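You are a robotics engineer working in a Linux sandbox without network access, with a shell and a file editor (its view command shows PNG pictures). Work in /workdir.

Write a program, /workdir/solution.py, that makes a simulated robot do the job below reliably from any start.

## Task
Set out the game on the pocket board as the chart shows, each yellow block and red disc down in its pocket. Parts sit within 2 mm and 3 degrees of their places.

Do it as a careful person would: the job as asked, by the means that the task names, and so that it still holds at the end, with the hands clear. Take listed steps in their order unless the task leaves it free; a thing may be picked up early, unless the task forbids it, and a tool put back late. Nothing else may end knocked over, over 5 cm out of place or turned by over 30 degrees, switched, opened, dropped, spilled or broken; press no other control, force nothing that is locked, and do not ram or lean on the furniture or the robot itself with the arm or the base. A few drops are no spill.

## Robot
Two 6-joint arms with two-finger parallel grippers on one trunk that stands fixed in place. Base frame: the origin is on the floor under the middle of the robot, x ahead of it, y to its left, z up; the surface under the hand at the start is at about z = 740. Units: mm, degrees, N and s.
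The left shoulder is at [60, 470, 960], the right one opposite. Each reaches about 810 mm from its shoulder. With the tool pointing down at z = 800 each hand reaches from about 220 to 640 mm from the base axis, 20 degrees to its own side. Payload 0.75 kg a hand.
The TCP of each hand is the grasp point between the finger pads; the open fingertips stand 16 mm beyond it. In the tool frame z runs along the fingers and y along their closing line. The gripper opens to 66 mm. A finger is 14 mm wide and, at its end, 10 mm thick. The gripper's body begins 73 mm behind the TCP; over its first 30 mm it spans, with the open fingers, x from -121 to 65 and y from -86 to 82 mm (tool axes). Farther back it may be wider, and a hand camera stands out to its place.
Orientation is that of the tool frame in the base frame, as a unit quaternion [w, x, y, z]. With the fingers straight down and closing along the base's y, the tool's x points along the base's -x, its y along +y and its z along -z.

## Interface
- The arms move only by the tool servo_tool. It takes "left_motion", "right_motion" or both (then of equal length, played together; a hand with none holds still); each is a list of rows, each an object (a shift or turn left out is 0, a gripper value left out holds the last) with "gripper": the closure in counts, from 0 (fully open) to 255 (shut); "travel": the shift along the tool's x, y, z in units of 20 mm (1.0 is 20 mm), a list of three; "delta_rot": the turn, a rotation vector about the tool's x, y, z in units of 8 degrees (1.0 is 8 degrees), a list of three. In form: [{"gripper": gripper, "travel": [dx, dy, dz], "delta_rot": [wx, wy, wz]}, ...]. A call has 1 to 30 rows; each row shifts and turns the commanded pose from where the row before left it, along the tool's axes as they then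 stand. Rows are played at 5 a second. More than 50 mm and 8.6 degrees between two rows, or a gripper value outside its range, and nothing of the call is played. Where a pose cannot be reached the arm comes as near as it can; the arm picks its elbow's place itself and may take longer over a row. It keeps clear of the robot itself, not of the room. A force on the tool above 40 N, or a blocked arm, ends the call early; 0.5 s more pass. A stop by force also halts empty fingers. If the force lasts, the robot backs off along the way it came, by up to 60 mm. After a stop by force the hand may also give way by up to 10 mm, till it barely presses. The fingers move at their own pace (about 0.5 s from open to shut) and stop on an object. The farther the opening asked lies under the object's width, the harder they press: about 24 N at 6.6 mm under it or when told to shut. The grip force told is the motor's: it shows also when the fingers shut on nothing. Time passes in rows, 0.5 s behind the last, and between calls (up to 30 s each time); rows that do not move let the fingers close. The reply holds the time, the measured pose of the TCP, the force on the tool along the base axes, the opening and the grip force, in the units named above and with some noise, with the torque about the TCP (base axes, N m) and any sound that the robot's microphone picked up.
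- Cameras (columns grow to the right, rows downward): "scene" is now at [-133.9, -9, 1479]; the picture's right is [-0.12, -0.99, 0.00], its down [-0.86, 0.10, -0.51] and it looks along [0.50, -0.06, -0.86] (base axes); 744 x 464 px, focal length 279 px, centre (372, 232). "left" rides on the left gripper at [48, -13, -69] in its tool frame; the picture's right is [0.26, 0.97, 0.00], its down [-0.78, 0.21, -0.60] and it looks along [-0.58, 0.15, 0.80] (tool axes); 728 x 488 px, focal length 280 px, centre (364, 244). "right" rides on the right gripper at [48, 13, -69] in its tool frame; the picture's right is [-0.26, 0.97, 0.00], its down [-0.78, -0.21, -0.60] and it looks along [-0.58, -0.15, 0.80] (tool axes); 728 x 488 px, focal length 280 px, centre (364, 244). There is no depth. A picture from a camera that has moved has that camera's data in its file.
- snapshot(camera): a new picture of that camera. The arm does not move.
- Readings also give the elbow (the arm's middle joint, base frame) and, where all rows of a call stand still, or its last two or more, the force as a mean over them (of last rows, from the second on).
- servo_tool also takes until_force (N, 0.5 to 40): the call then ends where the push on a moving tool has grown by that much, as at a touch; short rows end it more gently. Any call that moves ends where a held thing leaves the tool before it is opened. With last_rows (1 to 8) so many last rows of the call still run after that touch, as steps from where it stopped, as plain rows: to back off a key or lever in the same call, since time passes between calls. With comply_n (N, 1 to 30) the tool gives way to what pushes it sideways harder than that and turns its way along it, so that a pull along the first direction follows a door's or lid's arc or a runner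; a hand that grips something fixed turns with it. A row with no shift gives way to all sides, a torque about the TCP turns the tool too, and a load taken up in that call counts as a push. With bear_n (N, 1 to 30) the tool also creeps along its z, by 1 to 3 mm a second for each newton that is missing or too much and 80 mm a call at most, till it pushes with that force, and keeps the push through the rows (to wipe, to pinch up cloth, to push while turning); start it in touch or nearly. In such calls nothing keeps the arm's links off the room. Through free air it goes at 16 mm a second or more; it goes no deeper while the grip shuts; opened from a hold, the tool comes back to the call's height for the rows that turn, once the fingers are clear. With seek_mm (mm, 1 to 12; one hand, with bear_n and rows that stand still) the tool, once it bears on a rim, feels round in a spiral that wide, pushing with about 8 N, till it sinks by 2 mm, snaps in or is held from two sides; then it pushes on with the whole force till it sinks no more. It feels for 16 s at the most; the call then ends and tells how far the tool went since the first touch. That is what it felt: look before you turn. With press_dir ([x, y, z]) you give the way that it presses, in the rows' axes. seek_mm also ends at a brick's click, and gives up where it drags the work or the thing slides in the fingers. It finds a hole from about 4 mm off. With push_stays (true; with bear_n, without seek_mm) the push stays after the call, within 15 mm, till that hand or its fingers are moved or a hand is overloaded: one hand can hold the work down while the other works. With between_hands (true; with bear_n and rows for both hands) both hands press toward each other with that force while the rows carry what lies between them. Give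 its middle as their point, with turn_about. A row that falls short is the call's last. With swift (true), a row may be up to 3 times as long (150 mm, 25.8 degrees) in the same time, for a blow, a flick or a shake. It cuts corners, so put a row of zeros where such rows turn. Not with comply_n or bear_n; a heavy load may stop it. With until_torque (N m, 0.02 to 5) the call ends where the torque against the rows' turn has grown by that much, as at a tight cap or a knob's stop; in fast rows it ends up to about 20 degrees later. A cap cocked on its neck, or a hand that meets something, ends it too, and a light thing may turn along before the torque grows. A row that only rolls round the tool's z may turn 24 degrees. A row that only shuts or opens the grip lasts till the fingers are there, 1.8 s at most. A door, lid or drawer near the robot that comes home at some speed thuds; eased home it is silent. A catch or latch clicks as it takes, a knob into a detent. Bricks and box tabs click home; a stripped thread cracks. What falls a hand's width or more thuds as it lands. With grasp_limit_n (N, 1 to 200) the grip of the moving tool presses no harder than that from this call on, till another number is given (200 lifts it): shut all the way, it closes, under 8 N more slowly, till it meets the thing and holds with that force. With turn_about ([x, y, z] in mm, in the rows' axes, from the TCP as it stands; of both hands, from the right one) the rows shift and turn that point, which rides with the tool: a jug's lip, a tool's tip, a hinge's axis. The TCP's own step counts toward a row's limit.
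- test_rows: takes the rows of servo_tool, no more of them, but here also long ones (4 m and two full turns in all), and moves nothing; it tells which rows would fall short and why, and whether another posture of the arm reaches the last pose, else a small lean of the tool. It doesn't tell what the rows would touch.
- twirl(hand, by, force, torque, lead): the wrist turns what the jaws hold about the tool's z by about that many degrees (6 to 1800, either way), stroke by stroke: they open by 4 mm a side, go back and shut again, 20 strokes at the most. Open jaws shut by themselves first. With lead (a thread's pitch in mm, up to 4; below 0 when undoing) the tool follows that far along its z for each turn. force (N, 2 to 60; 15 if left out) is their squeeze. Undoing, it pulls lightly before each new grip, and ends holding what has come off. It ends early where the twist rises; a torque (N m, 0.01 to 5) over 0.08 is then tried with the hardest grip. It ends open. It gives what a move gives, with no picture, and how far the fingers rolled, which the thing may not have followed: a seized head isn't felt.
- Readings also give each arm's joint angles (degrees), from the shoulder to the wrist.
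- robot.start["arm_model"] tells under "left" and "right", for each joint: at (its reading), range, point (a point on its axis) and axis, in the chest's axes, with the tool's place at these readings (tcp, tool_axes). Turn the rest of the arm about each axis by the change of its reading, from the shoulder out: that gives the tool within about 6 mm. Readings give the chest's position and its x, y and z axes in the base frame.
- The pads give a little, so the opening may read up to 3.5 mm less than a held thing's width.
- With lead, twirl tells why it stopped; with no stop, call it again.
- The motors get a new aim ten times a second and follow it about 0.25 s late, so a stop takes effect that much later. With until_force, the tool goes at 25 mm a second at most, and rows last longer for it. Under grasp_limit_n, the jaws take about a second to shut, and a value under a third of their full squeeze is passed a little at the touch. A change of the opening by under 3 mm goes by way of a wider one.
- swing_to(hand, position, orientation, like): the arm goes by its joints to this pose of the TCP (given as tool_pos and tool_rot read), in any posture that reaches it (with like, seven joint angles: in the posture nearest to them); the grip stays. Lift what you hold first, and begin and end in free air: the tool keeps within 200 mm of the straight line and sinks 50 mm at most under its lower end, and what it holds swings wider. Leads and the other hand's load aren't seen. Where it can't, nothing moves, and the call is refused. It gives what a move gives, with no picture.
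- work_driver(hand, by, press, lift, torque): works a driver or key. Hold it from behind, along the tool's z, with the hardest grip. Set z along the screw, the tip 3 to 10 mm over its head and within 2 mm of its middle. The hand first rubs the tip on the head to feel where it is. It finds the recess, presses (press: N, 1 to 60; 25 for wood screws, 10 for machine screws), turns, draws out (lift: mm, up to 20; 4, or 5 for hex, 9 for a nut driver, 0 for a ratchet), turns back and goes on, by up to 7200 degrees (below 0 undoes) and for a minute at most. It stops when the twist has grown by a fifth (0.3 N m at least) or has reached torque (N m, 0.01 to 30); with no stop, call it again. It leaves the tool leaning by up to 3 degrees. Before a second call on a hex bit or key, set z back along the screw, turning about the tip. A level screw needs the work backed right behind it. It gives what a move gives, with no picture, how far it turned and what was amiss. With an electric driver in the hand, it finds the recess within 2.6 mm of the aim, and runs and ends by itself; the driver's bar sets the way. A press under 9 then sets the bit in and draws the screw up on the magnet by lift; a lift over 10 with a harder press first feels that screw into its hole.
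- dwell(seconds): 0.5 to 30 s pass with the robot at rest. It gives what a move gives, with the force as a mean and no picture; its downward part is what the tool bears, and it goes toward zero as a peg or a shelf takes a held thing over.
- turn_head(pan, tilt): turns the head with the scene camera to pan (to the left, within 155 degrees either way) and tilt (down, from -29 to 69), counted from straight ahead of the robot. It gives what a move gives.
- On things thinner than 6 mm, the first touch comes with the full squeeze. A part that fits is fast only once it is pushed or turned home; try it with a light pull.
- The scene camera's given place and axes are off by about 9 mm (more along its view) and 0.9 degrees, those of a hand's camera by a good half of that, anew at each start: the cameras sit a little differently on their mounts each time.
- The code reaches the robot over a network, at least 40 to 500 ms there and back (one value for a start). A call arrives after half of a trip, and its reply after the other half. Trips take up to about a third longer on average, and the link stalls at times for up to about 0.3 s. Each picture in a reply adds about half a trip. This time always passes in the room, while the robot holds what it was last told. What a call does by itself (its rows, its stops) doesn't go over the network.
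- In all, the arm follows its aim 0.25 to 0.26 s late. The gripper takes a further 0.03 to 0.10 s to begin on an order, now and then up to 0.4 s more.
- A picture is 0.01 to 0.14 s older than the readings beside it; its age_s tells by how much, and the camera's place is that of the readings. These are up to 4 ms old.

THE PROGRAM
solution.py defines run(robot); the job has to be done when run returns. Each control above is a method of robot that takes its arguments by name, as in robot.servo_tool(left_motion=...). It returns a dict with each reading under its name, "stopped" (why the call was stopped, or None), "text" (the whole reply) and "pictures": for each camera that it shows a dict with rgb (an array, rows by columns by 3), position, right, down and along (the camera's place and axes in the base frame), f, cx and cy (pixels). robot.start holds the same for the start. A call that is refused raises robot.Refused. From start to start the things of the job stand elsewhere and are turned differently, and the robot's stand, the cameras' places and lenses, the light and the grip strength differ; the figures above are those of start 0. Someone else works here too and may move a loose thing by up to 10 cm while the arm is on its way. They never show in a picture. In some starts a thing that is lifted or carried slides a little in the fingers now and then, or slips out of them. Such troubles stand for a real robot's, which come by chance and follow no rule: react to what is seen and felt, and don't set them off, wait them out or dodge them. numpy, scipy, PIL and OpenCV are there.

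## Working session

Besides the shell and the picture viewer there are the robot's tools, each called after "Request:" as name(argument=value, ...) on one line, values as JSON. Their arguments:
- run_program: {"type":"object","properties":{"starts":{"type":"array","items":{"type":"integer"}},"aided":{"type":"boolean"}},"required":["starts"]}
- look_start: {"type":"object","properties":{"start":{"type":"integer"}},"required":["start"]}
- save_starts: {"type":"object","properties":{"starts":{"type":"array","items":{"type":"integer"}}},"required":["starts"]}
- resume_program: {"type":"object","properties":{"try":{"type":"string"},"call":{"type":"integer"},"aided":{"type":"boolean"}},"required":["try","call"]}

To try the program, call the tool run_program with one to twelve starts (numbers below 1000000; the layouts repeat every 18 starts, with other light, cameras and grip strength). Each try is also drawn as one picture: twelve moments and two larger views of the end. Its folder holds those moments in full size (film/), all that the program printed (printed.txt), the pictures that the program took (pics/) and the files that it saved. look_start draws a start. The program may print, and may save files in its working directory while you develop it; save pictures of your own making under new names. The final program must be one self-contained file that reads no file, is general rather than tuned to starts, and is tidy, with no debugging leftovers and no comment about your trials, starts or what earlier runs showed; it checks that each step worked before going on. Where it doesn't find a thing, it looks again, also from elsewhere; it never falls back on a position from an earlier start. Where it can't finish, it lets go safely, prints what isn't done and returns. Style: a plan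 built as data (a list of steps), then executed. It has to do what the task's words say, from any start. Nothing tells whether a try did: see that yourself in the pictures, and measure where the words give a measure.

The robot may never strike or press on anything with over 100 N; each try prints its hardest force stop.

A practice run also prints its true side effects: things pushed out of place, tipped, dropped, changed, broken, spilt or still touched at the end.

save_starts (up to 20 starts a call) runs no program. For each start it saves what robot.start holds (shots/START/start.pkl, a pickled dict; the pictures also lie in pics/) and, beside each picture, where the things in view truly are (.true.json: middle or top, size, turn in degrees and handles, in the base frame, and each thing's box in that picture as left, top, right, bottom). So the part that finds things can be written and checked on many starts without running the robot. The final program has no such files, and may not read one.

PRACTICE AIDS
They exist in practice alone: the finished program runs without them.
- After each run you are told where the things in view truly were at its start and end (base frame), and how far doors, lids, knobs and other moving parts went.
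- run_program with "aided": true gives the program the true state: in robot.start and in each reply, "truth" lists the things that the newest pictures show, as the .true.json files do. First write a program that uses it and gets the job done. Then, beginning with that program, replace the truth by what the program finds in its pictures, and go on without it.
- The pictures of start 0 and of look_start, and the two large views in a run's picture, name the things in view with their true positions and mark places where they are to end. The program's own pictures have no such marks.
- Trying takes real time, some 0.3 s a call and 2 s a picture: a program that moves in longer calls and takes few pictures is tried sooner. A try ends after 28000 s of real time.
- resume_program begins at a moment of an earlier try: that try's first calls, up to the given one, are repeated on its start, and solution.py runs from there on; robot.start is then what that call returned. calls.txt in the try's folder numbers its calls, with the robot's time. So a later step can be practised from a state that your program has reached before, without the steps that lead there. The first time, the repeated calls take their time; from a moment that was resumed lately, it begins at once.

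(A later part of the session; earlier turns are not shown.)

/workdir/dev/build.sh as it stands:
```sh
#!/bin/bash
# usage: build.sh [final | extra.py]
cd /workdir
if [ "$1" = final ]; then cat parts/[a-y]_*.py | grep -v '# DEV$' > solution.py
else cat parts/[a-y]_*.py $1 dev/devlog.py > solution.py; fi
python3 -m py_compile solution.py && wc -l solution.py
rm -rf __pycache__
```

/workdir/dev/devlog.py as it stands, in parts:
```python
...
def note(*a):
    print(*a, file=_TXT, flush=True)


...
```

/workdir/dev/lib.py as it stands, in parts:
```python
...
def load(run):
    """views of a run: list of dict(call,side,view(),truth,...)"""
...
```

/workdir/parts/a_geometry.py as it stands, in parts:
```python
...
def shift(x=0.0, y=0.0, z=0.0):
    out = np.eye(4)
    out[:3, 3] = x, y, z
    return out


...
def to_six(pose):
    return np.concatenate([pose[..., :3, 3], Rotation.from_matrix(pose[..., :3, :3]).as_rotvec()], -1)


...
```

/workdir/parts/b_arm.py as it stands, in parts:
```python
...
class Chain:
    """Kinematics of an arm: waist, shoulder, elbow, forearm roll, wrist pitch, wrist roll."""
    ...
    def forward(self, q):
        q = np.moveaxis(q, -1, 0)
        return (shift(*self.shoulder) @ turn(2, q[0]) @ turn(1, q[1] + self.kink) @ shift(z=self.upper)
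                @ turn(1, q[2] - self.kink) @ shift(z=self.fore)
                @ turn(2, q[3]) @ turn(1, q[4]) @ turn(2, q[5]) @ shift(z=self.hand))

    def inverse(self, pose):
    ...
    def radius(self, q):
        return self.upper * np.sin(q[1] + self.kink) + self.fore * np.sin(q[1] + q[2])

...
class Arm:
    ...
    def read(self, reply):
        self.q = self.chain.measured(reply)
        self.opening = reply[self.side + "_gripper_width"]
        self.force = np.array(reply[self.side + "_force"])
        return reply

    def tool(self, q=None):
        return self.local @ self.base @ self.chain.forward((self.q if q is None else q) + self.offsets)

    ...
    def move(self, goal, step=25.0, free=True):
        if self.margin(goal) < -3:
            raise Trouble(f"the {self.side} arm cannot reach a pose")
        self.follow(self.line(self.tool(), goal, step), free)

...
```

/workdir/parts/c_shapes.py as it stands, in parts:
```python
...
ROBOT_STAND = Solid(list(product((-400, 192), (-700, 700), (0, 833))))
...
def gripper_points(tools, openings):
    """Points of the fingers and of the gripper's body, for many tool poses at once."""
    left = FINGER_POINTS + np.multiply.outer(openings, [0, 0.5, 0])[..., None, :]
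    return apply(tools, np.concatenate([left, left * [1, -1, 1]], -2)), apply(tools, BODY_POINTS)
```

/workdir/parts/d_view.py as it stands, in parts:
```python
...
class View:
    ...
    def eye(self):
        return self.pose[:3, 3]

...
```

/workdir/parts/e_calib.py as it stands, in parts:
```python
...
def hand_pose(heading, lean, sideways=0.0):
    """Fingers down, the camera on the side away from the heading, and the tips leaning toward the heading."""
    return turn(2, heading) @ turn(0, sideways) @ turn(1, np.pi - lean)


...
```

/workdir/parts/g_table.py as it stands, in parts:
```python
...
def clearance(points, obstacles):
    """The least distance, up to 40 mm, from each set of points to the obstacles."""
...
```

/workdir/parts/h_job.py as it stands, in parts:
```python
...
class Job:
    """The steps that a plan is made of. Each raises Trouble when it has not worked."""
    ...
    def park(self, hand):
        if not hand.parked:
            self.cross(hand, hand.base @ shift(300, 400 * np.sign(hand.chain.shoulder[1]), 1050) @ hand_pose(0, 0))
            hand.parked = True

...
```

```bash
cd /workdir/dev; cat plot.py | head -30; cat > y8.py <<'E'
from lib import *
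L=pickle.load(open('/workdir/runs/014_start0/log.pkl','rb')); M=pickle.load(open('/workdir/runs/014_start0/moves.pkl','rb'))
S=L[0]['reply']; ch={s:Chain(S,s) for s in('left','right')}
print(len(M))
last=None
for i,(side,free,aim,q,way,run,drift,goal) in enumerate(M):
    r=ch[side].radius(q)
    if side=='right' and (r<300 or i<40):
        print(i,side[0],int(free),'r %.0f z %.0f'%(r,ch[side].forward(q)[2,3]),np.degrees(q[:5]).round(),'lead',np.degrees(aim-q)[[1,2,4]],'way',(way*(run>.007))[[1,2,4]].astype(int),'drift',np.degrees(drift)[[1,2,4]],'err',np.degrees(q-goal)[[1,2,4]])
E
python3 y8.py | head -120
```

```text
import numpy as np,cv2
def panel(series,w=700,h=260,title=''):
    im=np.full((h,w,3),255,'u1'); ys=np.concatenate([np.asarray(s,float) for s in series]); lo,hi=np.nanmin(ys),np.nanmax(ys)+1e-9
    cols=[(200,0,0),(0,0,220),(0,150,0),(200,120,0),(150,0,150),(0,150,150)]
    for s,c in zip(series,cols):
        p=np.stack([40+np.arange(len(s))*(w-50)/max(len(s)-1,1),h-10-(np.asarray(s)-lo)/(hi-lo)*(h-30)],1).astype('i4')
        cv2.polylines(im,[p],False,c,1,cv2.LINE_AA)
        for q in p: cv2.circle(im,tuple(q.tolist()),2,c,-1)
    cv2.putText(im,f'{hi:.2f}  {title}',(2,14),0,.45,(0,0,0)); cv2.putText(im,f'{lo:.2f}',(2,h-4),0,.45,(0,0,0)); cv2.rectangle(im,(0,0),(w-1,h-1),(180,180,180))
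    return im
def grid(ps,cols,out):
    while len(ps)%cols: ps.append(np.zeros_like(ps[0]))
    cv2.imwrite(out,np.vstack([np.hstack(ps[i:i+cols]) for i in range(0,len(ps),cols)])[...,::-1])
946
1 r 0 r 400 z 1034 [41.  8. 85.  0. 88.] lead [ 0.02 -0.02 -0.09] way [0 0 0] drift [0. 0. 0.] err [-0.01 -0.01  0.01]
3 r 1 r 251 z 1052 [ 16. -20. 112.   1.  88.] lead [-0.11  0.1   0.09] way [-1  1  1] drift [0. 0. 0.] err [ 0.11 -0.4   0.28]
11 r 1 r 456 z 935 [53. 22. 84. -0. 74.] lead [ 0.29 -0.25 -0.12] way [ 1 -1  1] drift [-0.05  0.2  -0.14] err [-0.1   0.23 -0.07]
12 r 1 r 288 z 875 [ 65.   4. 132. -50.  19.] lead [-0.53  0.32 -0.35] way [-1  1 -1] drift [-0.    0.08 -0.1 ] err [ 0.39 -0.4   0.1 ]
13 r 1 r 582 z 849 [ 30.  60.  43.  35. 106.] lead [ 0.22  0.11 -0.03] way [ 1 -1  1] drift [-0.19  0.28 -0.15] err [-0.44  0.44 -0.44]
14 r 1 r 267 z 868 [ 45.   2. 137.  51.  13.] lead [-0.41  0.35 -0.41] way [-1  1 -1] drift [0.03 0.06 0.07] err [ 0.38 -0.53  0.38]
15 r 1 r 308 z 869 [ 74.   7. 128. -52.  32.] lead [ 0.37  0.52 -0.26] way [1 1 1] drift [-0.16  0.32 -0.12] err [-0.02 -0.28  0.37]
16 r 1 r 291 z 883 [ 51.   2. 131.  15.  16.] lead [-0.6   0.46 -0.2 ] way [-1  1 -1] drift [-0.17  0.46 -0.31] err [ 0.27 -0.15 -0.27]
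17 r 1 r 399 z 853 [ 19.  19. 106.   2.  53.] lead [ 0.58 -0.61  0.29] way [ 1 -1  1] drift [-0.3   0.54 -0.18] err [-0.52  0.72 -0.41]
18 r 1 r 227 z 837 [ 22.  -4. 145.  24.  41.] lead [-0.32  0.36 -0.09] way [-1  1 -1] drift [-0.04  0.18  0.03] err [ 0.38 -0.58  0.1 ]
19 r 1 r 341 z 853 [ 43.  10. 120.   1.  49.] lead [ 0.79 -0.64  0.18] way [ 1 -1  1] drift [-0.23  0.47 -0.02] err [-0.54  0.46 -0.02]
20 r 1 r 539 z 852 [40. 44. 62.  1. 72.] lead [ 0.42 -0.24 -0.1 ] way [ 1 -1  1] drift [ 0.04  0.24 -0.01] err [-0.31  0.59 -0.14]
21 r 1 r 254 z 1049 [ 16. -20. 112.   2.  87.] lead [-0.26  0.29  0.14] way [-1  1  1] drift [ 0.2  -0.05  0.06] err [ 0.45 -0.63  0.28]
27 r 1 r 357 z 829 [ 31.  16. 118.   9.  36.] lead [ 0.34 -0.07 -0.76] way [ 1 -1 -1] drift [-0.02  0.26 -0.08] err [ 0.08 -0.26  0.39]
28 r 1 r 365 z 819 [ 32.  19. 116.   8.  35.] lead [ 0.39 -0.14 -0.26] way [ 1 -1 -1] drift [-0.07  0.39 -0.27] err [-0.02 -0.03 -0.32]
29 r 0 r 365 z 780 [ 32.  24. 117.  11.  28.] lead [ 0.55  0.45 -0.28] way [ 1  1 -1] drift [-0.05  0.41 -0.11] err [-0.17  0.06 -0.14]
30 r 0 r 365 z 765 [ 32.  27. 117.  12.  26.] lead [ 0.69  0.36 -0.26] way [ 1  0 -1] drift [-0.05  0.41 -0.11] err [-0.31  0.09 -0.16]
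31 r 1 r 364 z 827 [ 32.  17. 116.   9.  37.] lead [-0.76 -0.39 -0.03] way [-1 -1  1] drift [-0.05  0.41 -0.11] err [0.12 0.23 0.05]
32 r 1 r 461 z 830 [46. 31. 91.  7. 47.] lead [ 0.53 -0.2  -0.2 ] way [ 1 -1  1] drift [-0.12  0.29 -0.14] err [-0.42  0.3  -0.01]
33 r 1 r 462 z 793 [46. 36. 92.  8. 42.] lead [ 0.52  0.57 -0.6 ] way [ 1  1 -1] drift [ 0.09  0.15 -0.14] err [-0.2   0.08 -0.04]
34 r 0 r 457 z 778 [46. 37. 93.  8. 39.] lead [ 0.42  0.53 -0.53] way [ 1  1 -1] drift [ 0.19  0.11 -0.12] err [ 0.01  0.07 -0.08]
35 r 0 r 457 z 785 [47. 36. 93.  8. 40.] lead [-1.   -0.27  0.26] way [-1  0  1] drift [ 0.19  0.11 -0.12] err [ 0.09  0.16 -0.43]
36 r 1 r 456 z 826 [47. 31. 92.  7. 45.] lead [-1.06 -0.32 -0.09] way [-1 -1  1] drift [ 0.19  0.11 -0.12] err [ 0.15  0.22 -0.08]
37 r 1 r 445 z 833 [46. 28. 95.  7. 45.] lead [-1.07  0.47 -0.05] way [-1  1  0] drift [ 0.12  0.   -0.08] err [ 0.16 -0.03 -0.5 ]
38 r 1 r 266 z 828 [ 37.   3. 138.  10.  46.] lead [-0.24  0.51  0.2 ] way [-1  1  1] drift [ 0.04  0.01 -0.05] err [ 0.23 -0.75  0.1 ]
39 r 1 r 257 z 818 [ 38.   3. 140.  10.  43.] lead [ 0.74  0.63 -0.17] way [ 0  1 -1] drift [-0.07  0.38 -0.09] err [-0.07 -0.53 -0.  ]
40 r 0 r 255 z 779 [ 38.  11. 141.  12.  34.] lead [ 0.88  0.54 -0.61] way [ 1  1 -1] drift [-0.03  0.64 -0.09] err [-0.18 -0.18  0.45]
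41 r 0 r 256 z 763 [ 38.  15. 141.  13.  31.] lead [ 0.95  0.58 -0.7 ] way [ 1  0 -1] drift [-0.03  0.64 -0.09] err [-0.24 -0.26  0.53]
42 r 1 r 256 z 827 [ 38.   2. 139.  10.  46.] lead [-0.15 -0.13 -0.17] way [-1 -1  1] drift [-0.03  0.64 -0.09] err [ 0.09 -0.2   0.44]
49 r 1 r 252 z 1047 [ 16. -20. 113.   2.  86.] lead [-0.1  -0.78  0.32] way [-1 -1  1] drift [ 0.02  0.29 -0.03] err [0.11 0.08 0.02]
227 r 1 r 253 z 1047 [ 15. -20. 113.   2.  86.] lead [-0.38 -0.38  0.15] way [-1 -1  1] drift [-0.05  0.52 -0.22] err [ 0.33 -0.1  -0.01]
228 r 1 r 275 z 853 [ 40.  -0. 134.   1.  44.] lead [0.85 0.13 0.06] way [ 1  1 -1] drift [-0.21  0.56 -0.22] err [-0.41  0.23 -0.4 ]
358 r 1 r 255 z 1047 [ 15. -20. 113.   1.  86.] lead [-0.64 -0.36 -0.  ] way [-1 -1  1] drift [ 0.    0.23 -0.36] err [ 0.64 -0.4   0.01]
489 r 1 r 257 z 1048 [ 15. -19. 112.   2.  86.] lead [-1.09 -0.06  0.14] way [-1 -1  1] drift [-0.13  0.23 -0.26] err [ 0.95 -0.7  -0.03]
522 r 1 r 259 z 1046 [ 14. -19. 112.   2.  87.] lead [-1.11 -0.36  0.38] way [-1 -1  1] drift [ 0.31 -0.22  0.32] err [ 1.42 -0.85  0.31]
551 r 1 r 278 z 834 [ 37.   3. 134.   1.  40.] lead [ 0.86  0.73 -0.99] way [ 1  1 -1] drift [-0.38  0.19  0.18] err [-0.6  -0.74  1.05]
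552 r 1 r 278 z 819 [ 38.   6. 135.   1.  37.] lead [ 0.66  0.68 -0.59] way [ 1  1 -1] drift [-0.08  0.56 -0.35] err [-0.1  -0.32  0.12]
553 r 0 r 277 z 785 [ 38.  12. 137.   2.  29.] lead [ 0.65  0.58 -0.35] way [ 1  1 -1] drift [-0.03  0.72 -0.4 ] err [-0.04 -0.06 -0.18]
554 r 0 r 277 z 769 [ 38.  15. 137.   2.  26.] lead [ 0.79  0.48 -0.36] way [ 1  0 -1] drift [-0.03  0.72 -0.4 ] err [-0.17  0.03 -0.17]
555 r 1 r 275 z 825 [ 38.   4. 136.   1.  38.] lead [-0.24 -0.61  0.32] way [-1 -1  1] drift [-0.03  0.72 -0.4 ] err [ 0.1   0.43 -0.41]
676 r 1 r 290 z 788 [ 32.  14. 134.   9.  43.] lead [ 15.28   0.49 -13.64] way [ 1  1 -1] drift [ 12.1    2.12 -12.46] err [-2.6   1.5   1.01]
677 r 0 r 291 z 770 [ 32.  18. 134.  12.  39.] lead [ 15.99  -0.95 -13.35] way [ 1 -1 -1] drift [ 13.39   1.38 -12.97] err [-2.02  1.51  0.21]
678 r 0 r 285 z 790 [ 32.  13. 135.   6.  43.] lead [ 14.1    0.43 -13.65] way [-1  0  1] drift [ 13.39   1.38 -12.97] err [-0.85  0.12  0.97]
679 r 1 r 292 z 828 [ 32.   7. 132.   5.  53.] lead [ 12.52   2.1  -14.21] way [-1 -1  1] drift [ 13.39   1.38 -12.97] err [ 0.74 -1.59  1.54]
681 r 1 r 227 z 873 [ 38. -12. 142.   1.  48.] lead [ 14.67   5.54 -18.35] way [ 1  1 -1] drift [  7.74   6.8  -13.37] err [-6.14  0.92  4.93]
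682 r 1 r 254 z 835 [ 31.  -0. 139.   7.  47.] lead [ 15.19   2.42 -16.27] way [ 1 -1 -1] drift [ 10.78   6.36 -15.85] err [-3.74  3.02  0.32]
683 r 1 r 251 z 824 [ 33.   1. 141.   7.  44.] lead [ 16.44   2.08 -16.22] way [ 1  0 -1] drift [ 12.62   4.89 -16.02] err [-3.11  1.85  0.1 ]
684 r 0 r 249 z 794 [ 32.   7. 142.   9.  37.] lead [ 18.48   0.54 -16.42] way [ 1 -1 -1] drift [ 14.16   3.98 -16.08] err [-3.62  2.49  0.24]
685 r 0 r 244 z 825 [ 32.   0. 142.   7.  44.] lead [-0.8  -0.52 -0.04] way [-1 -1  1] drift [0. 0. 0.] err [ 0.83 -0.51  0.43]
686 r 1 r 255 z 1047 [ 16. -20. 113.   2.  87.] lead [-0.71 -0.68 -0.02] way [-1 -1  1] drift [0. 0. 0.] err [ 0.68 -0.32  0.39]
687 r 1 r 271 z 829 [ 31.   4. 136.   9.  47.] lead [ 0.31  0.29 -0.26] way [ 1  1 -1] drift [-0.35  0.15 -0.19] err [ 0.02 -0.37 -0.04]
688 r 1 r 261 z 816 [ 32.   4. 139.  10.  43.] lead [ 0.22  0.17 -0.16] way [ 1  1 -1] drift [-0.35  0.33 -0.17] err [ 0.14 -0.1  -0.1 ]
689 r 0 r 262 z 785 [ 32.  11. 140.  11.  36.] lead [ 0.13  0.34 -0.34] way [ 1  1 -1] drift [-0.42  0.38 -0.12] err [ 0.15 -0.22  0.13]
690 r 0 r 262 z 769 [ 32.  14. 140.  12.  33.] lead [ 0.15  0.38 -0.64] way [ 1  0 -1] drift [-0.42  0.38 -0.12] err [ 0.14 -0.29  0.43]
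691 r 1 r 262 z 824 [ 32.   3. 138.   9.  46.] lead [-1.02 -0.6   0.3 ] way [-1 -1  1] drift [-0.42  0.38 -0.12] err [ 0.55  0.03 -0.07]
867 r 1 r 285 z 1049 [ 17. -14. 107.   3.  86.] lead [-0.66  7.36 -7.96] way [-1 -1  1] drift [ 5.72  2.42 -8.41] err [ 6.38 -5.93 -0.08]
868 r 1 r 276 z 862 [ 47.  -1. 133.   1.  47.] lead [  6.46   3.83 -10.24] way [ 1  1 -1] drift [ 2.6   5.33 -8.33] err [-3.25  1.34  1.77]
870 r 1 r 298 z 821 [ 42.   9. 131.  10.  46.] lead [ 7.38  2.55 -9.41] way [ 1  1 -1] drift [ 5.21  3.92 -9.33] err [-1.62  1.28 -0.1 ]
872 r 0 r 298 z 775 [ 42.  17. 132.  11.  36.] lead [ 8.61  0.92 -8.72] way [ 1 -1 -1] drift [ 6.01  3.3  -9.29] err [-2.05  1.58 -0.75]
873 r 0 r 291 z 827 [ 42.   7. 132.   8.  47.] lead [ 6.1   2.2  -9.35] way [-1 -1  1] drift [ 6.01  3.3  -9.29] err [-0.26  0.26  0.34]
874 r 1 r 286 z 1046 [ 17. -14. 107.   3.  86.] lead [-0.47  7.83 -8.32] way [-1 -1  1] drift [ 6.01  3.3  -9.29] err [ 6.52 -5.52 -0.6 ]
875 r 1 r 269 z 861 [ 47.  -2. 135.   1.  46.] lead [  6.96   3.87 -10.7 ] way [ 1  1 -1] drift [ 2.84  5.99 -8.95] err [-3.49  1.95  1.61]
876 r 1 r 298 z 832 [ 40.   7. 131.   9.  49.] lead [ 7.14  2.05 -9.29] way [ 1 -1  1] drift [ 4.56  5.04 -9.77] err [-2.03  2.22 -0.24]
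877 r 1 r 294 z 820 [ 42.   8. 132.  10.  46.] lead [  7.52   2.67 -10.09] way [ 1  1 -1] drift [ 5.56  3.96 -9.67] err [-1.39  1.18  0.25]
878 r 0 r 296 z 789 [ 42.  14. 132.  11.  39.] lead [ 8.19  1.66 -9.58] way [ 1  0 -1] drift [ 6.25  3.38 -9.8 ] err [-1.37  0.91 -0.4 ]
879 r 0 r 292 z 774 [ 42.  16. 134.  10.  35.] lead [ 8.95  0.77 -9.07] way [ 1 -1 -1] drift [ 6.25  3.38 -9.8 ] err [-2.13  1.8  -0.9 ]
880 r 0 r 283 z 828 [ 42.   5. 134.   7.  46.] lead [  6.6    2.27 -10.  ] way [-1 -1  1] drift [ 6.25  3.38 -9.8 ] err [-0.49  0.24  0.5 ]
881 r 1 r 286 z 1045 [ 16. -14. 108.   3.  85.] lead [-0.31  7.7  -8.44] way [-1 -1  1] drift [ 6.25  3.38 -9.8 ] err [ 6.55 -5.31 -0.99]
882 r 1 r 260 z 861 [ 46.  -4. 136.   1.  46.] lead [  7.04   4.22 -11.17] way [ 1  1 -1] drift [ 3.04  5.97 -9.27] err [-3.33  1.53  1.79]
883 r 1 r 292 z 831 [ 40.   6. 132.   8.  49.] lead [ 7.24  2.08 -9.56] way [ 1 -1  1] drift [  4.68   5.22 -10.17] err [-2.    2.35 -0.4 ]
884 r 1 r 286 z 820 [ 41.   7. 134.   8.  45.] lead [ 8.16  2.32 -9.86] way [ 1  1 -1] drift [  5.67   4.07 -10.01] err [-1.9   1.62 -0.31]
885 r 0 r 289 z 789 [ 41.  13. 134.   9.  39.] lead [ 8.76  1.42 -9.65] way [ 1 -1 -1] drift [ 6.61  3.28 -9.86] err [-1.57  1.02 -0.38]
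886 r 0 r 286 z 773 [ 41.  16. 135.  10.  36.] lead [ 9.08  0.61 -9.63] way [ 1 -1 -1] drift [ 6.61  3.28 -9.86] err [-1.89  1.83 -0.4 ]
887 r 0 r 279 z 828 [ 41.   5. 135.   6.  47.] lead [  6.8    2.24 -10.07] way [-1 -1  1] drift [ 6.61  3.28 -9.86] err [-0.31  0.15  0.51]
888 r 1 r 287 z 1044 [ 17. -13. 108.   3.  85.] lead [-0.16  7.58 -8.39] way [-1 -1  1] drift [ 6.61  3.28 -9.86] err [ 6.76 -5.3  -1.11]
889 r 1 r 253 z 862 [ 44.  -5. 138.   2.  46.] lead [  7.68   4.06 -11.52] way [ 1  1 -1] drift [ 3.3   5.86 -9.27] err [-3.69  1.56  2.15]
890 r 1 r 291 z 830 [ 39.   6. 132.   7.  49.] lead [ 7.2   2.43 -9.88] way [ 1 -1  1] drift [  5.12   5.1  -10.36] err [-1.51  1.86 -0.21]
891 r 1 r 282 z 820 [ 40.   7. 134.   7.  46.] lead [  8.02   2.7  -10.44] way [ 1  1 -1] drift [  5.86   4.19 -10.26] err [-1.56  1.34  0.03]
892 r 0 r 285 z 790 [ 40.  12. 135.   8.  39.] lead [  8.84   1.76 -10.18] way [ 1 -1 -1] drift [  6.63   3.53 -10.29] err [-1.62  0.92 -0.26]
893 r 0 r 281 z 774 [ 40.  15. 136.   8.  36.] lead [ 9.28  0.92 -9.92] way [ 1 -1 -1] drift [  6.63   3.53 -10.29] err [-2.06  1.76 -0.52]
894 r 0 r 273 z 827 [ 40.   4. 136.   5.  47.] lead [  6.88   2.29 -10.16] way [-1 -1  1] drift [  6.63   3.53 -10.29] err [-0.35  0.33  0.2 ]
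895 r 1 r 287 z 1044 [ 17. -13. 108.   2.  85.] lead [-0.18  7.83 -8.52] way [-1 -1  1] drift [  6.63   3.53 -10.29] err [ 6.82 -5.29 -1.4 ]
896 r 1 r 249 z 862 [ 42.  -6. 139.   1.  46.] lead [  7.64   4.24 -11.71] way [ 1  1 -1] drift [ 3.3   6.11 -9.55] err [-3.64  1.61  2.06]
897 r 1 r 287 z 829 [ 39.   6. 133.   5.  49.] lead [ 7.42  2.17 -9.72] way [ 1 -1  1] drift [  5.09   5.33 -10.59] err [-1.75  2.34 -0.6 ]
898 r 1 r 280 z 819 [ 40.   7. 135.   6.  46.] lead [  7.88   2.76 -10.41] way [ 1  1 -1] drift [  5.95   4.18 -10.3 ] err [-1.32  1.26 -0.04]
899 r 0 r 282 z 789 [ 40.  12. 136.   6.  39.] lead [  8.63   1.65 -10.24] way [ 1  0 -1] drift [  6.6    3.56 -10.29] err [-1.42  1.05 -0.2 ]
900 r 0 r 278 z 772 [ 40.  15. 137.   6.  36.] lead [ 9.    0.77 -9.57] way [ 1 -1 -1] drift [  6.6    3.56 -10.29] err [-1.79  1.93 -0.87]
901 r 0 r 269 z 826 [ 41.   4. 137.   4.  47.] lead [  6.7    2.32 -10.13] way [-1 -1  1] drift [  6.6    3.56 -10.29] err [-0.18  0.32  0.17]
902 r 1 r 287 z 1044 [ 17. -14. 108.   3.  85.] lead [-0.03  7.7  -8.45] way [-1 -1  1] drift [  6.6    3.56 -10.29] err [ 6.66 -5.14 -1.47]
903 r 1 r 247 z 859 [ 42.  -6. 139.   1.  45.] lead [  7.33   3.96 -11.21] way [ 1  1 -1] drift [ 3.36  6.06 -9.52] err [-3.26  1.84  1.61]
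904 r 1 r 286 z 829 [ 40.   6. 133.   5.  49.] lead [ 7.27  2.08 -9.54] way [ 1 -1  1] drift [  4.96   5.17 -10.33] err [-1.73  2.26 -0.52]
905 r 1 r 278 z 819 [ 40.   6. 135.   4.  46.] lead [  7.93   2.57 -10.14] way [ 1  1 -1] drift [  5.81   4.06 -10.08] err [-1.5   1.32 -0.09]
906 r 0 r 280 z 788 [ 40.  12. 136.   5.  39.] lead [ 8.51  1.56 -9.88] way [ 1 -1 -1] drift [  6.55   3.41 -10.05] err [-1.34  0.98 -0.31]
907 r 0 r 278 z 773 [ 40.  15. 137.   5.  36.] lead [ 8.98  0.98 -9.75] way [ 1 -1 -1] drift [  6.55   3.41 -10.05] err [-1.82  1.56 -0.44]
908 r 1 r 276 z 825 [ 40.   5. 135.   4.  48.] lead [ 6.44  2.15 -9.77] way [-1 -1  1] drift [  6.55   3.41 -10.05] err [0.   0.36 0.04]
936 r 1 r 279 z 1058 [ 17. -15. 107.  -1.  88.] lead [-0.86  7.9  -8.25] way [-1 -1  1] drift [ 4.17  2.63 -7.23] err [ 5.02 -6.27  1.39]
942 r 1 r 276 z 1056 [ 16. -16. 107.   2.  88.] lead [-1.13  8.   -8.3 ] way [-1 -1  1] drift [ 3.49  3.48 -7.25] err [ 4.62 -5.52  1.42]
945 r 1 r 271 z 1055 [ 17. -17. 109.   2.  87.] lead [-1.04  8.03 -8.45] way [-1 -1  1] drift [ 2.53  4.61 -7.6 ] err [ 3.55 -4.41  1.21]
```

```bash
cd /workdir/dev; cat > y8.py <<'E'
from lib import *
L=pickle.load(open('/workdir/runs/014_start0/log.pkl','rb')); M=pickle.load(open('/workdir/runs/014_start0/moves.pkl','rb'))
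S=L[0]['reply']; ch={s:Chain(S,s) for s in('left','right')}
for i,(side,free,aim,q,way,run,drift,goal) in enumerate(M):
    r=ch[side].radius(q)
    if 555<=i<=676 and (i<600 or i%6==0):
        print(i,side[0],int(free),'r %.0f z %.0f'%(r,ch[side].forward(q)[2,3]),np.degrees(q).round(),'lead',np.degrees(aim-q),'err',np.degrees(q-goal)[[1,2,4]])
print([e['reply']['text'] for e in L if e['tag']=='servo_tool' and e['reply']['stopped']][0])
E
python3 y8.py | cut -c1-220; sed -n 800,803p ../runs/014_start0/calls.txt | cut -c1-300
```

```text
555 r 1 r 275 z 825 [ 38.   4. 136.   1.  38.  39.] lead [ 1.2  -0.24 -0.61 -1.72  0.32  2.92] err [ 0.1   0.43 -0.41]
556 r 1 r 365 z 828 [  57.   17.  116.   -0.   47. -121.] lead [ 1.05  0.87 -0.51 -1.   -0.1   1.38] err [-0.53  0.47  0.03]
557 r 1 r 366 z 795 [  57.   21.  117.   -0.   41. -121.] lead [ 0.59  1.06  0.07 -0.58 -0.09  1.35] err [-0.45  0.35 -0.44]
558 r 0 r 342 z 778 [ 64.  22. 122. -22.  32. -95.] lead [ 0.98  1.16 -0.18 -0.92  0.33  1.76] err [-0.32  0.34 -0.59]
559 r 0 r 342 z 789 [ 64.  20. 122. -21.  33. -96.] lead [ 0.96 -0.08 -0.69 -0.73  0.79  1.29] err [ 0.03  0.15 -0.6 ]
560 r 1 r 341 z 814 [ 65.  16. 122. -17.  38. -98.] lead [ 1.06  0.13 -0.99 -0.75  0.86  1.65] err [-0.19  0.45 -0.68]
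561 r 1 r 342 z 815 [  64.   16.  122.  -19.   38. -100.] lead [ 1.    1.1  -1.02 -0.72  0.99  1.62] err [-0.13  0.26 -0.48]
562 r 1 r 343 z 790 [ 64.  20. 122. -21.  34. -96.] lead [ 1.    1.08 -0.21 -0.65  0.35  1.45] err [-0.05  0.02 -0.04]
563 r 0 r 343 z 778 [ 64.  22. 122. -22.  32. -95.] lead [ 0.88  1.25 -0.19 -0.5   0.36  1.2 ] err [-0.19 -0.02 -0.03]
564 r 0 r 343 z 790 [ 64.  20. 122. -21.  34. -97.] lead [ 0.89  0.87 -0.84 -1.1  -0.17  2.16] err [-0.74 -0.05  0.94]
565 r 1 r 343 z 821 [ 65.  15. 121. -17.  40. -99.] lead [ 0.94  0.99 -0.66 -1.01 -0.57  2.07] err [-0.87 -0.23  1.34]
566 r 1 r 343 z 819 [  64.   16.  121.  -19.   39. -100.] lead [ 0.79  2.08  0.04 -1.22 -0.67  2.28] err [-0.58 -0.13  0.34]
567 r 1 r 343 z 792 [ 64.  20. 122. -20.  34. -98.] lead [ 0.81  2.29 -0.02 -1.82 -0.95  2.89] err [-0.5   0.    0.45]
568 r 0 r 340 z 777 [ 66.  22. 123. -26.  32. -90.] lead [ 0.98  2.43 -0.23 -1.75 -0.62  2.79] err [-0.39  0.16 -0.11]
569 r 0 r 341 z 801 [ 66.  18. 122. -24.  36. -93.] lead [ 0.79  2.8  -0.29 -2.41 -2.65  3.51] err [-1.68 -0.44  2.37]
570 r 1 r 343 z 825 [ 67.  15. 121. -20.  41. -95.] lead [ 1.02  2.61  0.06 -2.13 -2.82  3.43] err [-1.5  -0.79  2.54]
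571 r 1 r 342 z 825 [ 66.  15. 121. -22.  39. -96.] lead [ 0.77  4.14  0.67 -2.64 -3.12  3.7 ] err [-1.34 -0.65  1.13]
572 r 1 r 340 z 792 [ 66.  20. 123. -25.  34. -93.] lead [ 0.77  4.22  0.28 -2.93 -2.68  4.31] err [-0.76  0.05  0.12]
573 r 0 r 341 z 778 [ 66.  22. 123. -26.  32. -91.] lead [ 0.87  4.46 -0.6  -3.4  -2.65  4.49] err [-0.62  0.21  0.03]
574 r 0 r 340 z 790 [ 66.  20. 123. -24.  34. -94.] lead [ 0.85  2.97 -0.44 -2.9  -2.34  4.3 ] err [-0.05  0.05  0.16]
575 r 1 r 341 z 814 [ 67.  16. 122. -21.  39. -94.] lead [ 0.91  3.07 -0.5  -1.93 -2.52  3.43] err [-0.15  0.12  0.34]
576 r 1 r 342 z 815 [ 66.  16. 122. -23.  38. -96.] lead [ 0.74  4.05 -0.34 -2.47 -2.66  3.61] err [-0.15 -0.06 -0.09]
577 r 1 r 341 z 789 [ 66.  20. 123. -25.  34. -92.] lead [ 0.72  4.3   0.02 -2.39 -2.51  3.55] err [-0.32  0.19 -0.28]
578 r 0 r 341 z 777 [ 66.  22. 123. -26.  32. -91.] lead [ 0.72  4.57 -0.78 -2.88 -2.47  3.94] err [-0.42  0.23 -0.18]
579 r 0 r 342 z 798 [ 66.  19. 122. -23.  36. -94.] lead [ 0.56  4.67 -0.24 -3.68 -4.16  5.13] err [-1.46 -0.32  1.95]
580 r 1 r 345 z 823 [ 67.  15. 121. -20.  41. -93.] lead [ 0.99  4.28  0.48 -2.92 -4.81  4.52] err [-1.07 -1.04  2.59]
581 r 1 r 342 z 821 [ 66.  15. 122. -22.  39. -97.] lead [ 0.68  5.78  0.92 -3.54 -4.9   4.84] err [-1.1  -0.27  0.95]
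582 r 1 r 340 z 792 [ 66.  20. 123. -24.  34. -93.] lead [ 0.65  6.21  0.37 -4.13 -4.56  5.72] err [-0.98  0.37  0.14]
583 r 0 r 341 z 778 [ 66.  22. 123. -25.  32. -91.] lead [ 0.81  6.37 -0.48 -4.72 -4.36  6.07] err [-0.65  0.39 -0.14]
584 r 0 r 340 z 789 [ 66.  20. 123. -24.  34. -93.] lead [ 0.77  4.87 -0.22 -3.76 -4.14  5.14] err [-0.08  0.1   0.09]
585 r 1 r 344 z 812 [ 67.  17. 121. -22.  39. -94.] lead [ 0.93  4.49  0.11 -2.83 -4.51  4.67] err [ 0.3  -0.23  0.45]
586 r 1 r 343 z 814 [ 66.  17. 121. -23.  38. -95.] lead [ 0.45  4.64  0.74 -3.23 -4.63  4.49] err [ 0.04 -0.05 -0.08]
587 r 1 r 340 z 790 [ 66.  20. 123. -25.  34. -92.] lead [ 0.43  6.24  0.07 -3.56 -4.29  5.04] err [-0.67  0.6  -0.38]
588 r 0 r 341 z 778 [ 66.  22. 123. -26.  32. -91.] lead [ 0.53  6.56 -0.75 -3.99 -4.3   5.15] err [-0.65  0.49 -0.19]
589 r 0 r 343 z 799 [ 65.  19. 122. -22.  36. -95.] lead [ 0.6   6.6   0.11 -4.82 -6.2   6.57] err [-1.63 -0.41  2.15]
590 r 1 r 347 z 824 [ 66.  16. 120. -20.  41. -94.] lead [ 0.87  5.99  0.91 -3.67 -6.79  5.59] err [-1.02 -1.21  2.74]
591 r 1 r 343 z 821 [ 66.  16. 121. -22.  40. -96.] lead [ 0.58  7.49  1.15 -4.38 -6.91  5.62] err [-1.07 -0.16  1.05]
592 r 1 r 338 z 793 [ 66.  19. 123. -24.  34. -94.] lead [ 0.58  8.5   0.06 -5.46 -6.17  7.23] err [-1.54  0.98 -0.21]
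593 r 0 r 339 z 779 [ 65.  22. 123. -25.  32. -92.] lead [ 0.75  8.48 -0.63 -6.17 -5.85  8.07] err [-0.76  0.54 -0.43]
594 r 0 r 339 z 789 [ 65.  20. 123. -23.  34. -94.] lead [ 0.7   6.57 -0.19 -4.81 -6.06  6.3 ] err [0.24 0.05 0.23]
595 r 1 r 345 z 812 [ 66.  17. 121. -21.  39. -94.] lead [ 0.87  6.01  0.6  -4.24 -6.57  6.07] err [ 0.78 -0.73  0.73]
596 r 1 r 342 z 815 [ 66.  16. 122. -22.  38. -95.] lead [ 0.62  6.34  1.12 -4.81 -6.49  5.97] err [ 0.07 -0.19 -0.15]
597 r 1 r 339 z 792 [ 66.  19. 123. -24.  34. -93.] lead [ 0.59  8.2   0.41 -5.54 -6.61  7.18] err [-0.89  0.62  0.05]
598 r 0 r 339 z 777 [ 65.  22. 123. -25.  31. -92.] lead [ 0.71  8.29 -0.43 -6.43 -6.04  7.91] err [-0.53  0.49 -0.55]
599 r 0 r 339 z 788 [ 65.  20. 123. -23.  33. -94.] lead [ 0.64  6.78 -0.1  -5.41 -5.68  6.96] err [ 0.05  0.12 -0.46]
600 r 1 r 344 z 813 [ 66.  17. 121. -22.  39. -93.] lead [ 0.79  6.29  0.53 -4.14 -6.59  5.75] err [ 0.54 -0.51  0.44]
606 r 1 r 343 z 820 [ 66.  16. 121. -22.  39. -95.] lead [ 0.21  8.7   1.35 -4.81 -8.49  6.36] err [-0.61 -0.42  1.13]
612 r 1 r 337 z 793 [ 66.  19. 123. -24.  34. -93.] lead [ 0.25 11.41  0.14 -6.83 -9.17  8.59] err [-1.53  1.14 -0.1 ]
618 r 0 r 341 z 778 [ 66.  22. 123. -25.  32. -92.] lead [ 0.34 11.95 -0.98 -7.9  -8.97  9.71] err [-0.96  0.87 -0.38]
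624 r 0 r 342 z 788 [ 66.  20. 122. -23.  34. -95.] lead [ 0.43 10.13 -0.09 -6.73 -8.81  8.53] err [-0.08 -0.2   0.04]
630 r 1 r 346 z 811 [ 67.  17. 121. -22.  39. -93.] lead [ 0.52  9.25  0.49 -5.07 -9.32  7.08] err [ 0.53 -0.41  0.4 ]
636 r 1 r 346 z 813 [ 66.  17. 121. -23.  39. -95.] lead [ 0.21  9.13  1.25 -5.67 -9.37  6.91] err [ 0.42 -0.44 -0.08]
642 r 1 r 339 z 790 [ 66.  20. 123. -24.  34. -93.] lead [ 0.34 11.49  0.03 -6.74 -9.14  8.62] err [-1.08  1.02 -0.34]
648 r 0 r 340 z 776 [ 66.  22. 123. -25.  32. -92.] lead [ 0.39 11.65 -0.94 -7.5  -8.24  9.24] err [-0.73  0.86 -1.01]
654 r 0 r 342 z 797 [ 66.  19. 122. -23.  35. -95.] lead [  0.24  11.33   0.39  -7.14 -10.48   9.21] err [-1.32 -0.4   1.58]
660 r 1 r 347 z 812 [ 67.  17. 121. -22.  39. -93.] lead [  0.32  10.73   1.03  -5.62 -11.25   7.81] err [ 0.52 -0.61  0.57]
666 r 1 r 346 z 813 [ 66.  17. 121. -23.  39. -95.] lead [  0.06  11.01   1.56  -6.21 -11.16   8.3 ] err [ 0.32 -0.33 -0.17]
672 r 1 r 340 z 790 [ 66.  20. 123. -24.  35. -93.] lead [  0.22  13.06   0.6   -8.06 -11.11   9.96] err [-1.16  1.07 -0.18]
time_s: 1914.9
left_tool_pos: [296.6, 392.1, 1054.2]
left_tool_rot: [-0.016, -0.029, 0.999, -0.033]
left_force: [-0.1, 0.4, 0.2]
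left_ft_torque: [0.02, 0.04, 0.02]
left_gripper_width: 65.4
left_finger_force: 0.0
left_joint angles: [14.9, -20.5, 0.0, 112.1, 4.2, 89.1, 18.1]
left_elbow: [13.9, 482.8, 1258.0]
right_tool_pos: [241.1, -338.5, 794.7]
right_tool_rot: [-0.006, 0.997, -0.053, -0.057]
right_force: [-0.6, -2.3, 9.5]
right_ft_torque: [0.29, -0.13, 0.0]
right_gripper_width: 33.0
right_finger_force: 0.1
right_joint angles: [32.2, 5.8, 0.0, 144.0, 7.4, 35.4, -148.0]
right_elbow: [137.0, -421.0, 1251.6]
right joints allow a turn about the tool's z of: [320.0, -20.0]
chest position: [-0.1, 0.1, 959.8]
chest axes: [[1.0, 0.0, 0.0001], [0.0, 1.0, -0.0001], [-0.0001, 0.0001, 1.0]]
head pan, tilt: [-0.1, 50.1]
stops so far: 1, the hardest at 53 N
stopped in row 8 (right hand): the force on the tool passed its limit at 53 N (the readings are from after the stop); the commanded pose is now the measured one
800 1595.3 s servo_tool
801 1595.4 s snapshot
802 1599.2 s servo_tool
803 1601.0 s servo_tool
```

```bash
cd /workdir; cat > dev/x4.py <<'E'


def run(robot):
    job = Job(robot)
    L, R = job.hands
    def show(tag, r):
        note(tag, {k: v for k, v in r.items() if k not in ('pictures', 'text', 'truth') and not k.startswith(('left', 'chest', 'head'))})
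        note('   TEXT', [l for l in r['text'].split('\n') if not l.startswith(('left_', 'right_', 'chest', 'head', 'time'))])
    job.park(L)
    goal = R.base @ shift(250, -160, 870) @ hand_pose(np.pi, np.radians(-13))
    R.move(goal)
    note('lead', np.degrees(R.aim - R.q))
    down = (R.tool()[:3, :3].T @ [0, 0, -1.0])
    show('test ok', robot.test_rows(right_motion=[{'travel': (down * 1).tolist()}]))
    show('test', robot.test_rows(right_motion=[{'travel': (down * .25).tolist()}] * 20))
    show('test far', robot.test_rows(right_motion=[{'travel': [30, 0, 0]}]))
    for heading, lean in product((0, 90, 180, 270), (-15, 0, 20)):
        g = R.base @ shift(250, -160, 870) @ hand_pose(np.radians(heading), np.radians(lean))
        step = to_six(inv(R.chain.forward(R.aim)) @ inv(R.base) @ g)
        d = g[:3, :3].T @ [0, 0, -1.0]
        r = robot.test_rows(right_motion=[{'travel': (step[:3] / 20).tolist(), 'delta_rot': (np.degrees(step[3:]) / 8).tolist()}] + [{'travel': (d * .25).tolist()}] * 26)
        zs = [870 - 5 * k for k in range(27)]
        gaps = [clearance(np.concatenate(gripper_points((shift(0, 0, z - 870) @ inv(R.base) @ g)[None], np.array([66.])), -2), [(ROBOT_STAND, np.eye(4))])[0] for z in zs]
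        note(heading, lean, np.array(gaps[10::2]).round(), r['text'][:330].replace('\n', '|'))
    R.move(R.base @ shift(250, -160, 800) @ hand_pose(np.pi, np.radians(-20)), step=5, free=False)
    show('short', robot.last)
    note('lead', np.degrees(R.aim - R.q))
    R.move(goal, free=False)
    note('lead', np.degrees(R.aim - R.q))
    for p in ((300, -400, 1050), (400, -200, 900)):
        pose = shift(*p) @ hand_pose(0, 0)
        r = robot.swing_to(hand='right', position=list(p), orientation=np.roll(Rotation.from_matrix(pose[:3, :3]).as_quat(), 1).tolist())
        show('swing', r)
        R.read(r); R.aim = R.chain.inverse(pose); R.drift[:] = 0
        note('lead', np.degrees(R.aim - R.q))
        for dz in (-40, 0, -40):
            R.move(R.base @ shift(z=dz) @ pose, free=False)
            note('lead', np.degrees(R.aim - R.q))
E
dev/build.sh dev/x4.py
```

```text
1483 solution.py
```

Request:
run_program(starts=[0])

```text
start 0: the program ran to its end; ended at 34 s after 28 calls; force stops 0; side effects: none; picture: runs/015_start0/film.png
truly, at the start (base frame, mm): glued block middle [458.0, -331.0, 759.0], turned -166.0 degrees; thick disc middle [388.0, -244.0, 746.0], turned 50.0 degrees; glued block middle [381.0, 162.0, 759.0], turned 64.0 degrees; glued block middle [487.0, -113.0, 759.0], turned 36.0 degrees; thick disc middle [230.0, -310.0, 746.0], turned 17.0 degrees; thick disc middle [477.0, 95.0, 746.0], turned -68.0 degrees; thick disc middle [301.0, 117.0, 746.0], turned 173.0 degrees; glued block middle [309.0, -227.0, 759.0], turned 87.0 degrees; glued block middle [396.0, 43.0, 759.0], turned -17.0 degrees; game chart middle [646.0, -114.0, 786.0], turned -88.0 degrees; yellow plug middle [381.0, 335.0, 746.0],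 turned -90.0 degrees; yellow lead middle [271.0, 365.0, 743.0]; yellow plug middle [381.0, 395.0, 746.0], turned -90.0 degrees
truly, at the end (base frame, mm): glued block middle [458.0, -331.0, 759.0], turned -166.0 degrees; thick disc middle [388.0, -244.0, 746.0], turned 50.0 degrees; glued block middle [381.0, 162.0, 759.0], turned 64.0 degrees; glued block middle [487.0, -113.0, 759.0], turned 36.0 degrees; thick disc middle [230.0, -310.0, 746.0], turned 17.0 degrees; thick disc middle [477.0, 95.0, 746.0], turned -68.0 degrees; thick disc middle [301.0, 117.0, 746.0], turned 173.0 degrees; glued block middle [309.0, -227.0, 759.0], turned 87.0 degrees; glued block middle [396.0, 43.0, 759.0], turned -17.0 degrees; game chart middle [646.0, -114.0, 786.0], turned -88.0 degrees; yellow lead middle [271.0, 365.0, 743.0]; yellow plug middle [381.0, 395.0, 746.0], turned -90.0 degrees; yellow plug middle [381.0, 335.0, 746.0], turned -90.0 degrees
```

```bash
cd /workdir; cat $(ls -d runs/* | tail -1)/notes.txt | cut -c1-900
```

```text
lead [ 0.09  0.29  0.51  0.5  -0.41 -0.99]
test ok {'stopped': None, 'every row is in reach': ''}
   TEXT ['every row is in reach']
test {'stopped': None, 'right hand would fall short': "row 20 (row 20: the arm would meet the robot's body; short by 5.0 mm and 0.0 degrees; no clear posture reaches the last pose from here; it does with the tool turned by [-10.0, 11.0, -2.0] degrees about the base axes)"}
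   TEXT ["right hand would fall short: row 20 (row 20: the arm would meet the robot's body; short by 5.0 mm and 0.0 degrees; no clear posture reaches the last pose from here; it does with the tool turned by [-10.0, 11.0, -2.0] degrees about the base axes)"]
test far {'stopped': None, 'right hand would fall short': 'row 1 (row 1: the arm is stretched; short by 251.0 mm and 0.0 degrees; no clear posture reaches the last pose from here)'}
   TEXT ['right hand would fall short: row 1 (row 1: the arm is stretched; short by 251.0 mm and 0.0 degrees; no clear posture reaches the last pose from here)']
0 -15 [40. 40. 40. 35. 29. 20. 12. 12. 12.] right hand would fall short: row 1, 2, 3, 4, 5, 6, 7, 8, 9, 10, 11, 12, 13, 14, 15, 16, 17, 18, 19, 20, 21, 22, 23, 24, 25, 26, 27 (row 1: joint 6 at its end (1 is at the shoulder); short by 2.0 mm and 125.0 degrees; another posture of the arm reaches the last pose)
0 0 [36. 36. 35. 25. 15.  5. -5. -8. -8.] right hand would fall short: row 1, 2, 3, 4, 5, 6, 7, 8, 9, 10, 11, 12, 13, 14, 15, 16, 17, 18, 19, 20, 21, 22, 23, 24, 25, 26, 27 (row 1: joint 6 at its end (1 is at the shoulder); short by 3.0 mm and 116.0 degrees; another posture of the arm reaches the last pose)
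0 20 [ 26.  18.   8.  -2. -12. -22. -27. -27. -27.] right hand would fall short: row 1, 2, 3, 4, 5, 6, 7, 8, 9, 10, 11, 12, 13, 14, 15, 16, 17, 18, 19, 20, 21, 22, 23, 24, 25, 26, 27 (row 1: joint 6 at its end (1 is at the shoulder); short by 3.0 mm and 103.0 degrees; no clear posture reaches the last pose from here; it does with the tool turned by [0.0, 15.0, 0.0] degrees about 
90 -15 [  4.   3.  -5.  -5.  -5.  -6. -16. -26. -28.] right hand would fall short: row 24, 25, 26, 27 (row 24: the arm would meet the robot's body; short by 5.0 mm and 0.0 degrees; no clear posture reaches the last pose from here; it does with the tool turned by [-11.0, 10.0, -3.0] degrees about the base axes)
90 0 [  9.   3.  -1.  -5.  -5.  -5.  -5. -15. -25.] right hand would fall short: row 25, 26, 27 (row 25: the arm would meet the robot's body; short by 6.0 mm and 0.0 degrees; no clear posture reaches the last pose from here; it does with the tool turned by [-11.0, 11.0, 0.0] degrees about the base axes)
90 20 [  3.  -0.  -5.  -5.  -5. -11. -21. -28. -28.] right hand would fall short: row 24, 25, 26, 27 (row 24: the arm would meet the robot's body; short by 4.0 mm and 0.0 degrees; no clear posture reaches the last pose from here; it does with the tool turned by [-11.0, 10.0, 4.0] degrees about the base axes)
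180 -15 [ 26.  16.   6.  -4. -14. -24. -34. -44. -54.] right hand would fall short: row 21, 22, 23, 24, 25, 26, 27 (row 21: the arm would meet the robot's body; short by 5.0 mm and 0.0 degrees; no clear posture reaches the last pose from here; it does with the tool turned by [0.0, 30.0, 0.0] degrees about the base axes)
180 0 [ 40.  40.  35.  25.  20.  10.   0. -10. -20.] right hand would fall short: row 27 (row 27: the arm would meet the robot's body; short by 6.0 mm and 0.0 degrees; no clear posture reaches the last pose from here; it does with the tool turned by [-11.0, 11.0, 0.0] degrees about the base axes)
180 20 [40. 40. 40. 40. 36. 27. 26. 16.  6.] every row is in reach
270 -15 [  4.   3.  -5.  -5.  -5.  -6. -16. -26. -28.] right hand would fall short: row 1, 2, 3, 4, 5, 6, 7, 8, 9, 10, 11, 12, 13, 14, 15, 16, 17, 18, 19, 20, 21, 22, 23, 24, 25, 26, 27 (row 1: joint 6 at its end (1 is at the shoulder); short by 3.0 mm and 33.0 degrees; no clear posture reaches the last pose from here; it does with the tool turned by [0.0, 14.0, 4.0] degrees about t
270 0 [  9.   3.  -1.  -5.  -5.  -5.  -5. -15. -25.] right hand would fall short: row 1, 2, 3, 4, 5, 6, 7, 8, 9, 10, 11, 12, 13, 14, 15, 16, 17, 18, 19, 20, 21, 22, 23, 24, 25, 26, 27 (row 1: joint 6 at its end (1 is at the shoulder); short by 2.0 mm and 32.0 degrees; no clear posture reaches the last pose from here; it does with the tool turned by [0.0, 15.0, 0.0] degrees about t
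270 20 [  3.  -0.  -5.  -5.  -5. -11. -21. -28. -28.] right hand would fall short: row 1, 2, 3, 4, 5, 6, 7, 8, 9, 10, 11, 12, 13, 14, 15, 16, 17, 18, 19, 20, 21, 22, 23, 24, 25, 26, 27 (row 1: joint 6 at its end (1 is at the shoulder); short by 2.0 mm and 31.0 degrees; no clear posture reaches the last pose from here; it does with the tool turned by [0.0, 14.0, -5.0] degrees about 
short {'stopped': None, 'time_s': 18.8, 'right_tool_pos': [252.6, -159.4, 801.0], 'right_tool_rot': [-0.002, 0.984, -0.003, 0.175], 'right_force': [0.3, 2.0, 1.0], 'right_ft_torque': [-0.08, 0.01, -0.07], 'right_gripper_width': 66.0, 'right_finger_force': 0.0, 'right_joint angles': [68.3, 18.3, 0.0, 124.1, -34.3, 34.7, -83.4], 'right_elbow': [115.9, -328.6, 1229.8], "right joints allow a turn about the tool's z of": [40.0, -40.0]}
   TEXT ["right joints allow a turn about the tool's z of: [40.0, -40.0]"]
lead [ 0.33  0.43  0.45  0.39 -0.31 -0.26]
lead [-0.12 -0.55 -0.93  0.73  0.49 -0.78]
swing {'stopped': None, 'time_s': 23.1, 'right_tool_pos': [298.6, -399.7, 1041.0], 'right_tool_rot': [-0.014, -0.005, 1.0, -0.004], 'right_force': [-0.5, 0.8, -1.3], 'right_ft_torque': [-0.01, -0.09, 0.0], 'right_gripper_width': 66.0, 'right_finger_force': 0.0, 'right_joint angles': [16.4, -19.6, 0.0, 113.8, 0.0, 87.5, 15.7], 'right_elbow': [18.9, -483.1, 1262.5]}
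   TEXT []
lead [-0.13 -0.98 -0.91 -0.02  0.21  0.51]
lead [-0.09 -0.15 -0.21  0.01 -0.29  0.15]
lead [-0.07 -0.99 -0.71  0.02 -0.02 -0.06]
lead [-0.07 -0.21  0.22  0.01 -0.41 -0.05]
swing {'stopped': None, 'time_s': 29.1, 'right_tool_pos': [395.0, -204.2, 894.0], 'right_tool_rot': [-0.009, -0.002, 1.0, -0.007], 'right_force': [-2.1, -2.5, 0.2], 'right_ft_torque': [-0.07, 0.05, -0.01], 'right_gripper_width': 66.0, 'right_finger_force': 0.1, 'right_joint angles': [38.4, 20.4, 0.0, 94.6, 0.1, 66.3, 38.1], 'right_elbow': [186.6, -369.9, 1223.1]}
   TEXT []
lead [ 0.06 -0.14 -1.06 -0.07 -0.12  0.34]
lead [ 0.11 -0.37  0.15  0.04 -0.37  0.22]
lead [ 0.1  -1.91 -0.6   0.14  0.1  -0.05]
lead [ 0.09 -0.34  0.07 -0.15 -0.3   0.23]
```

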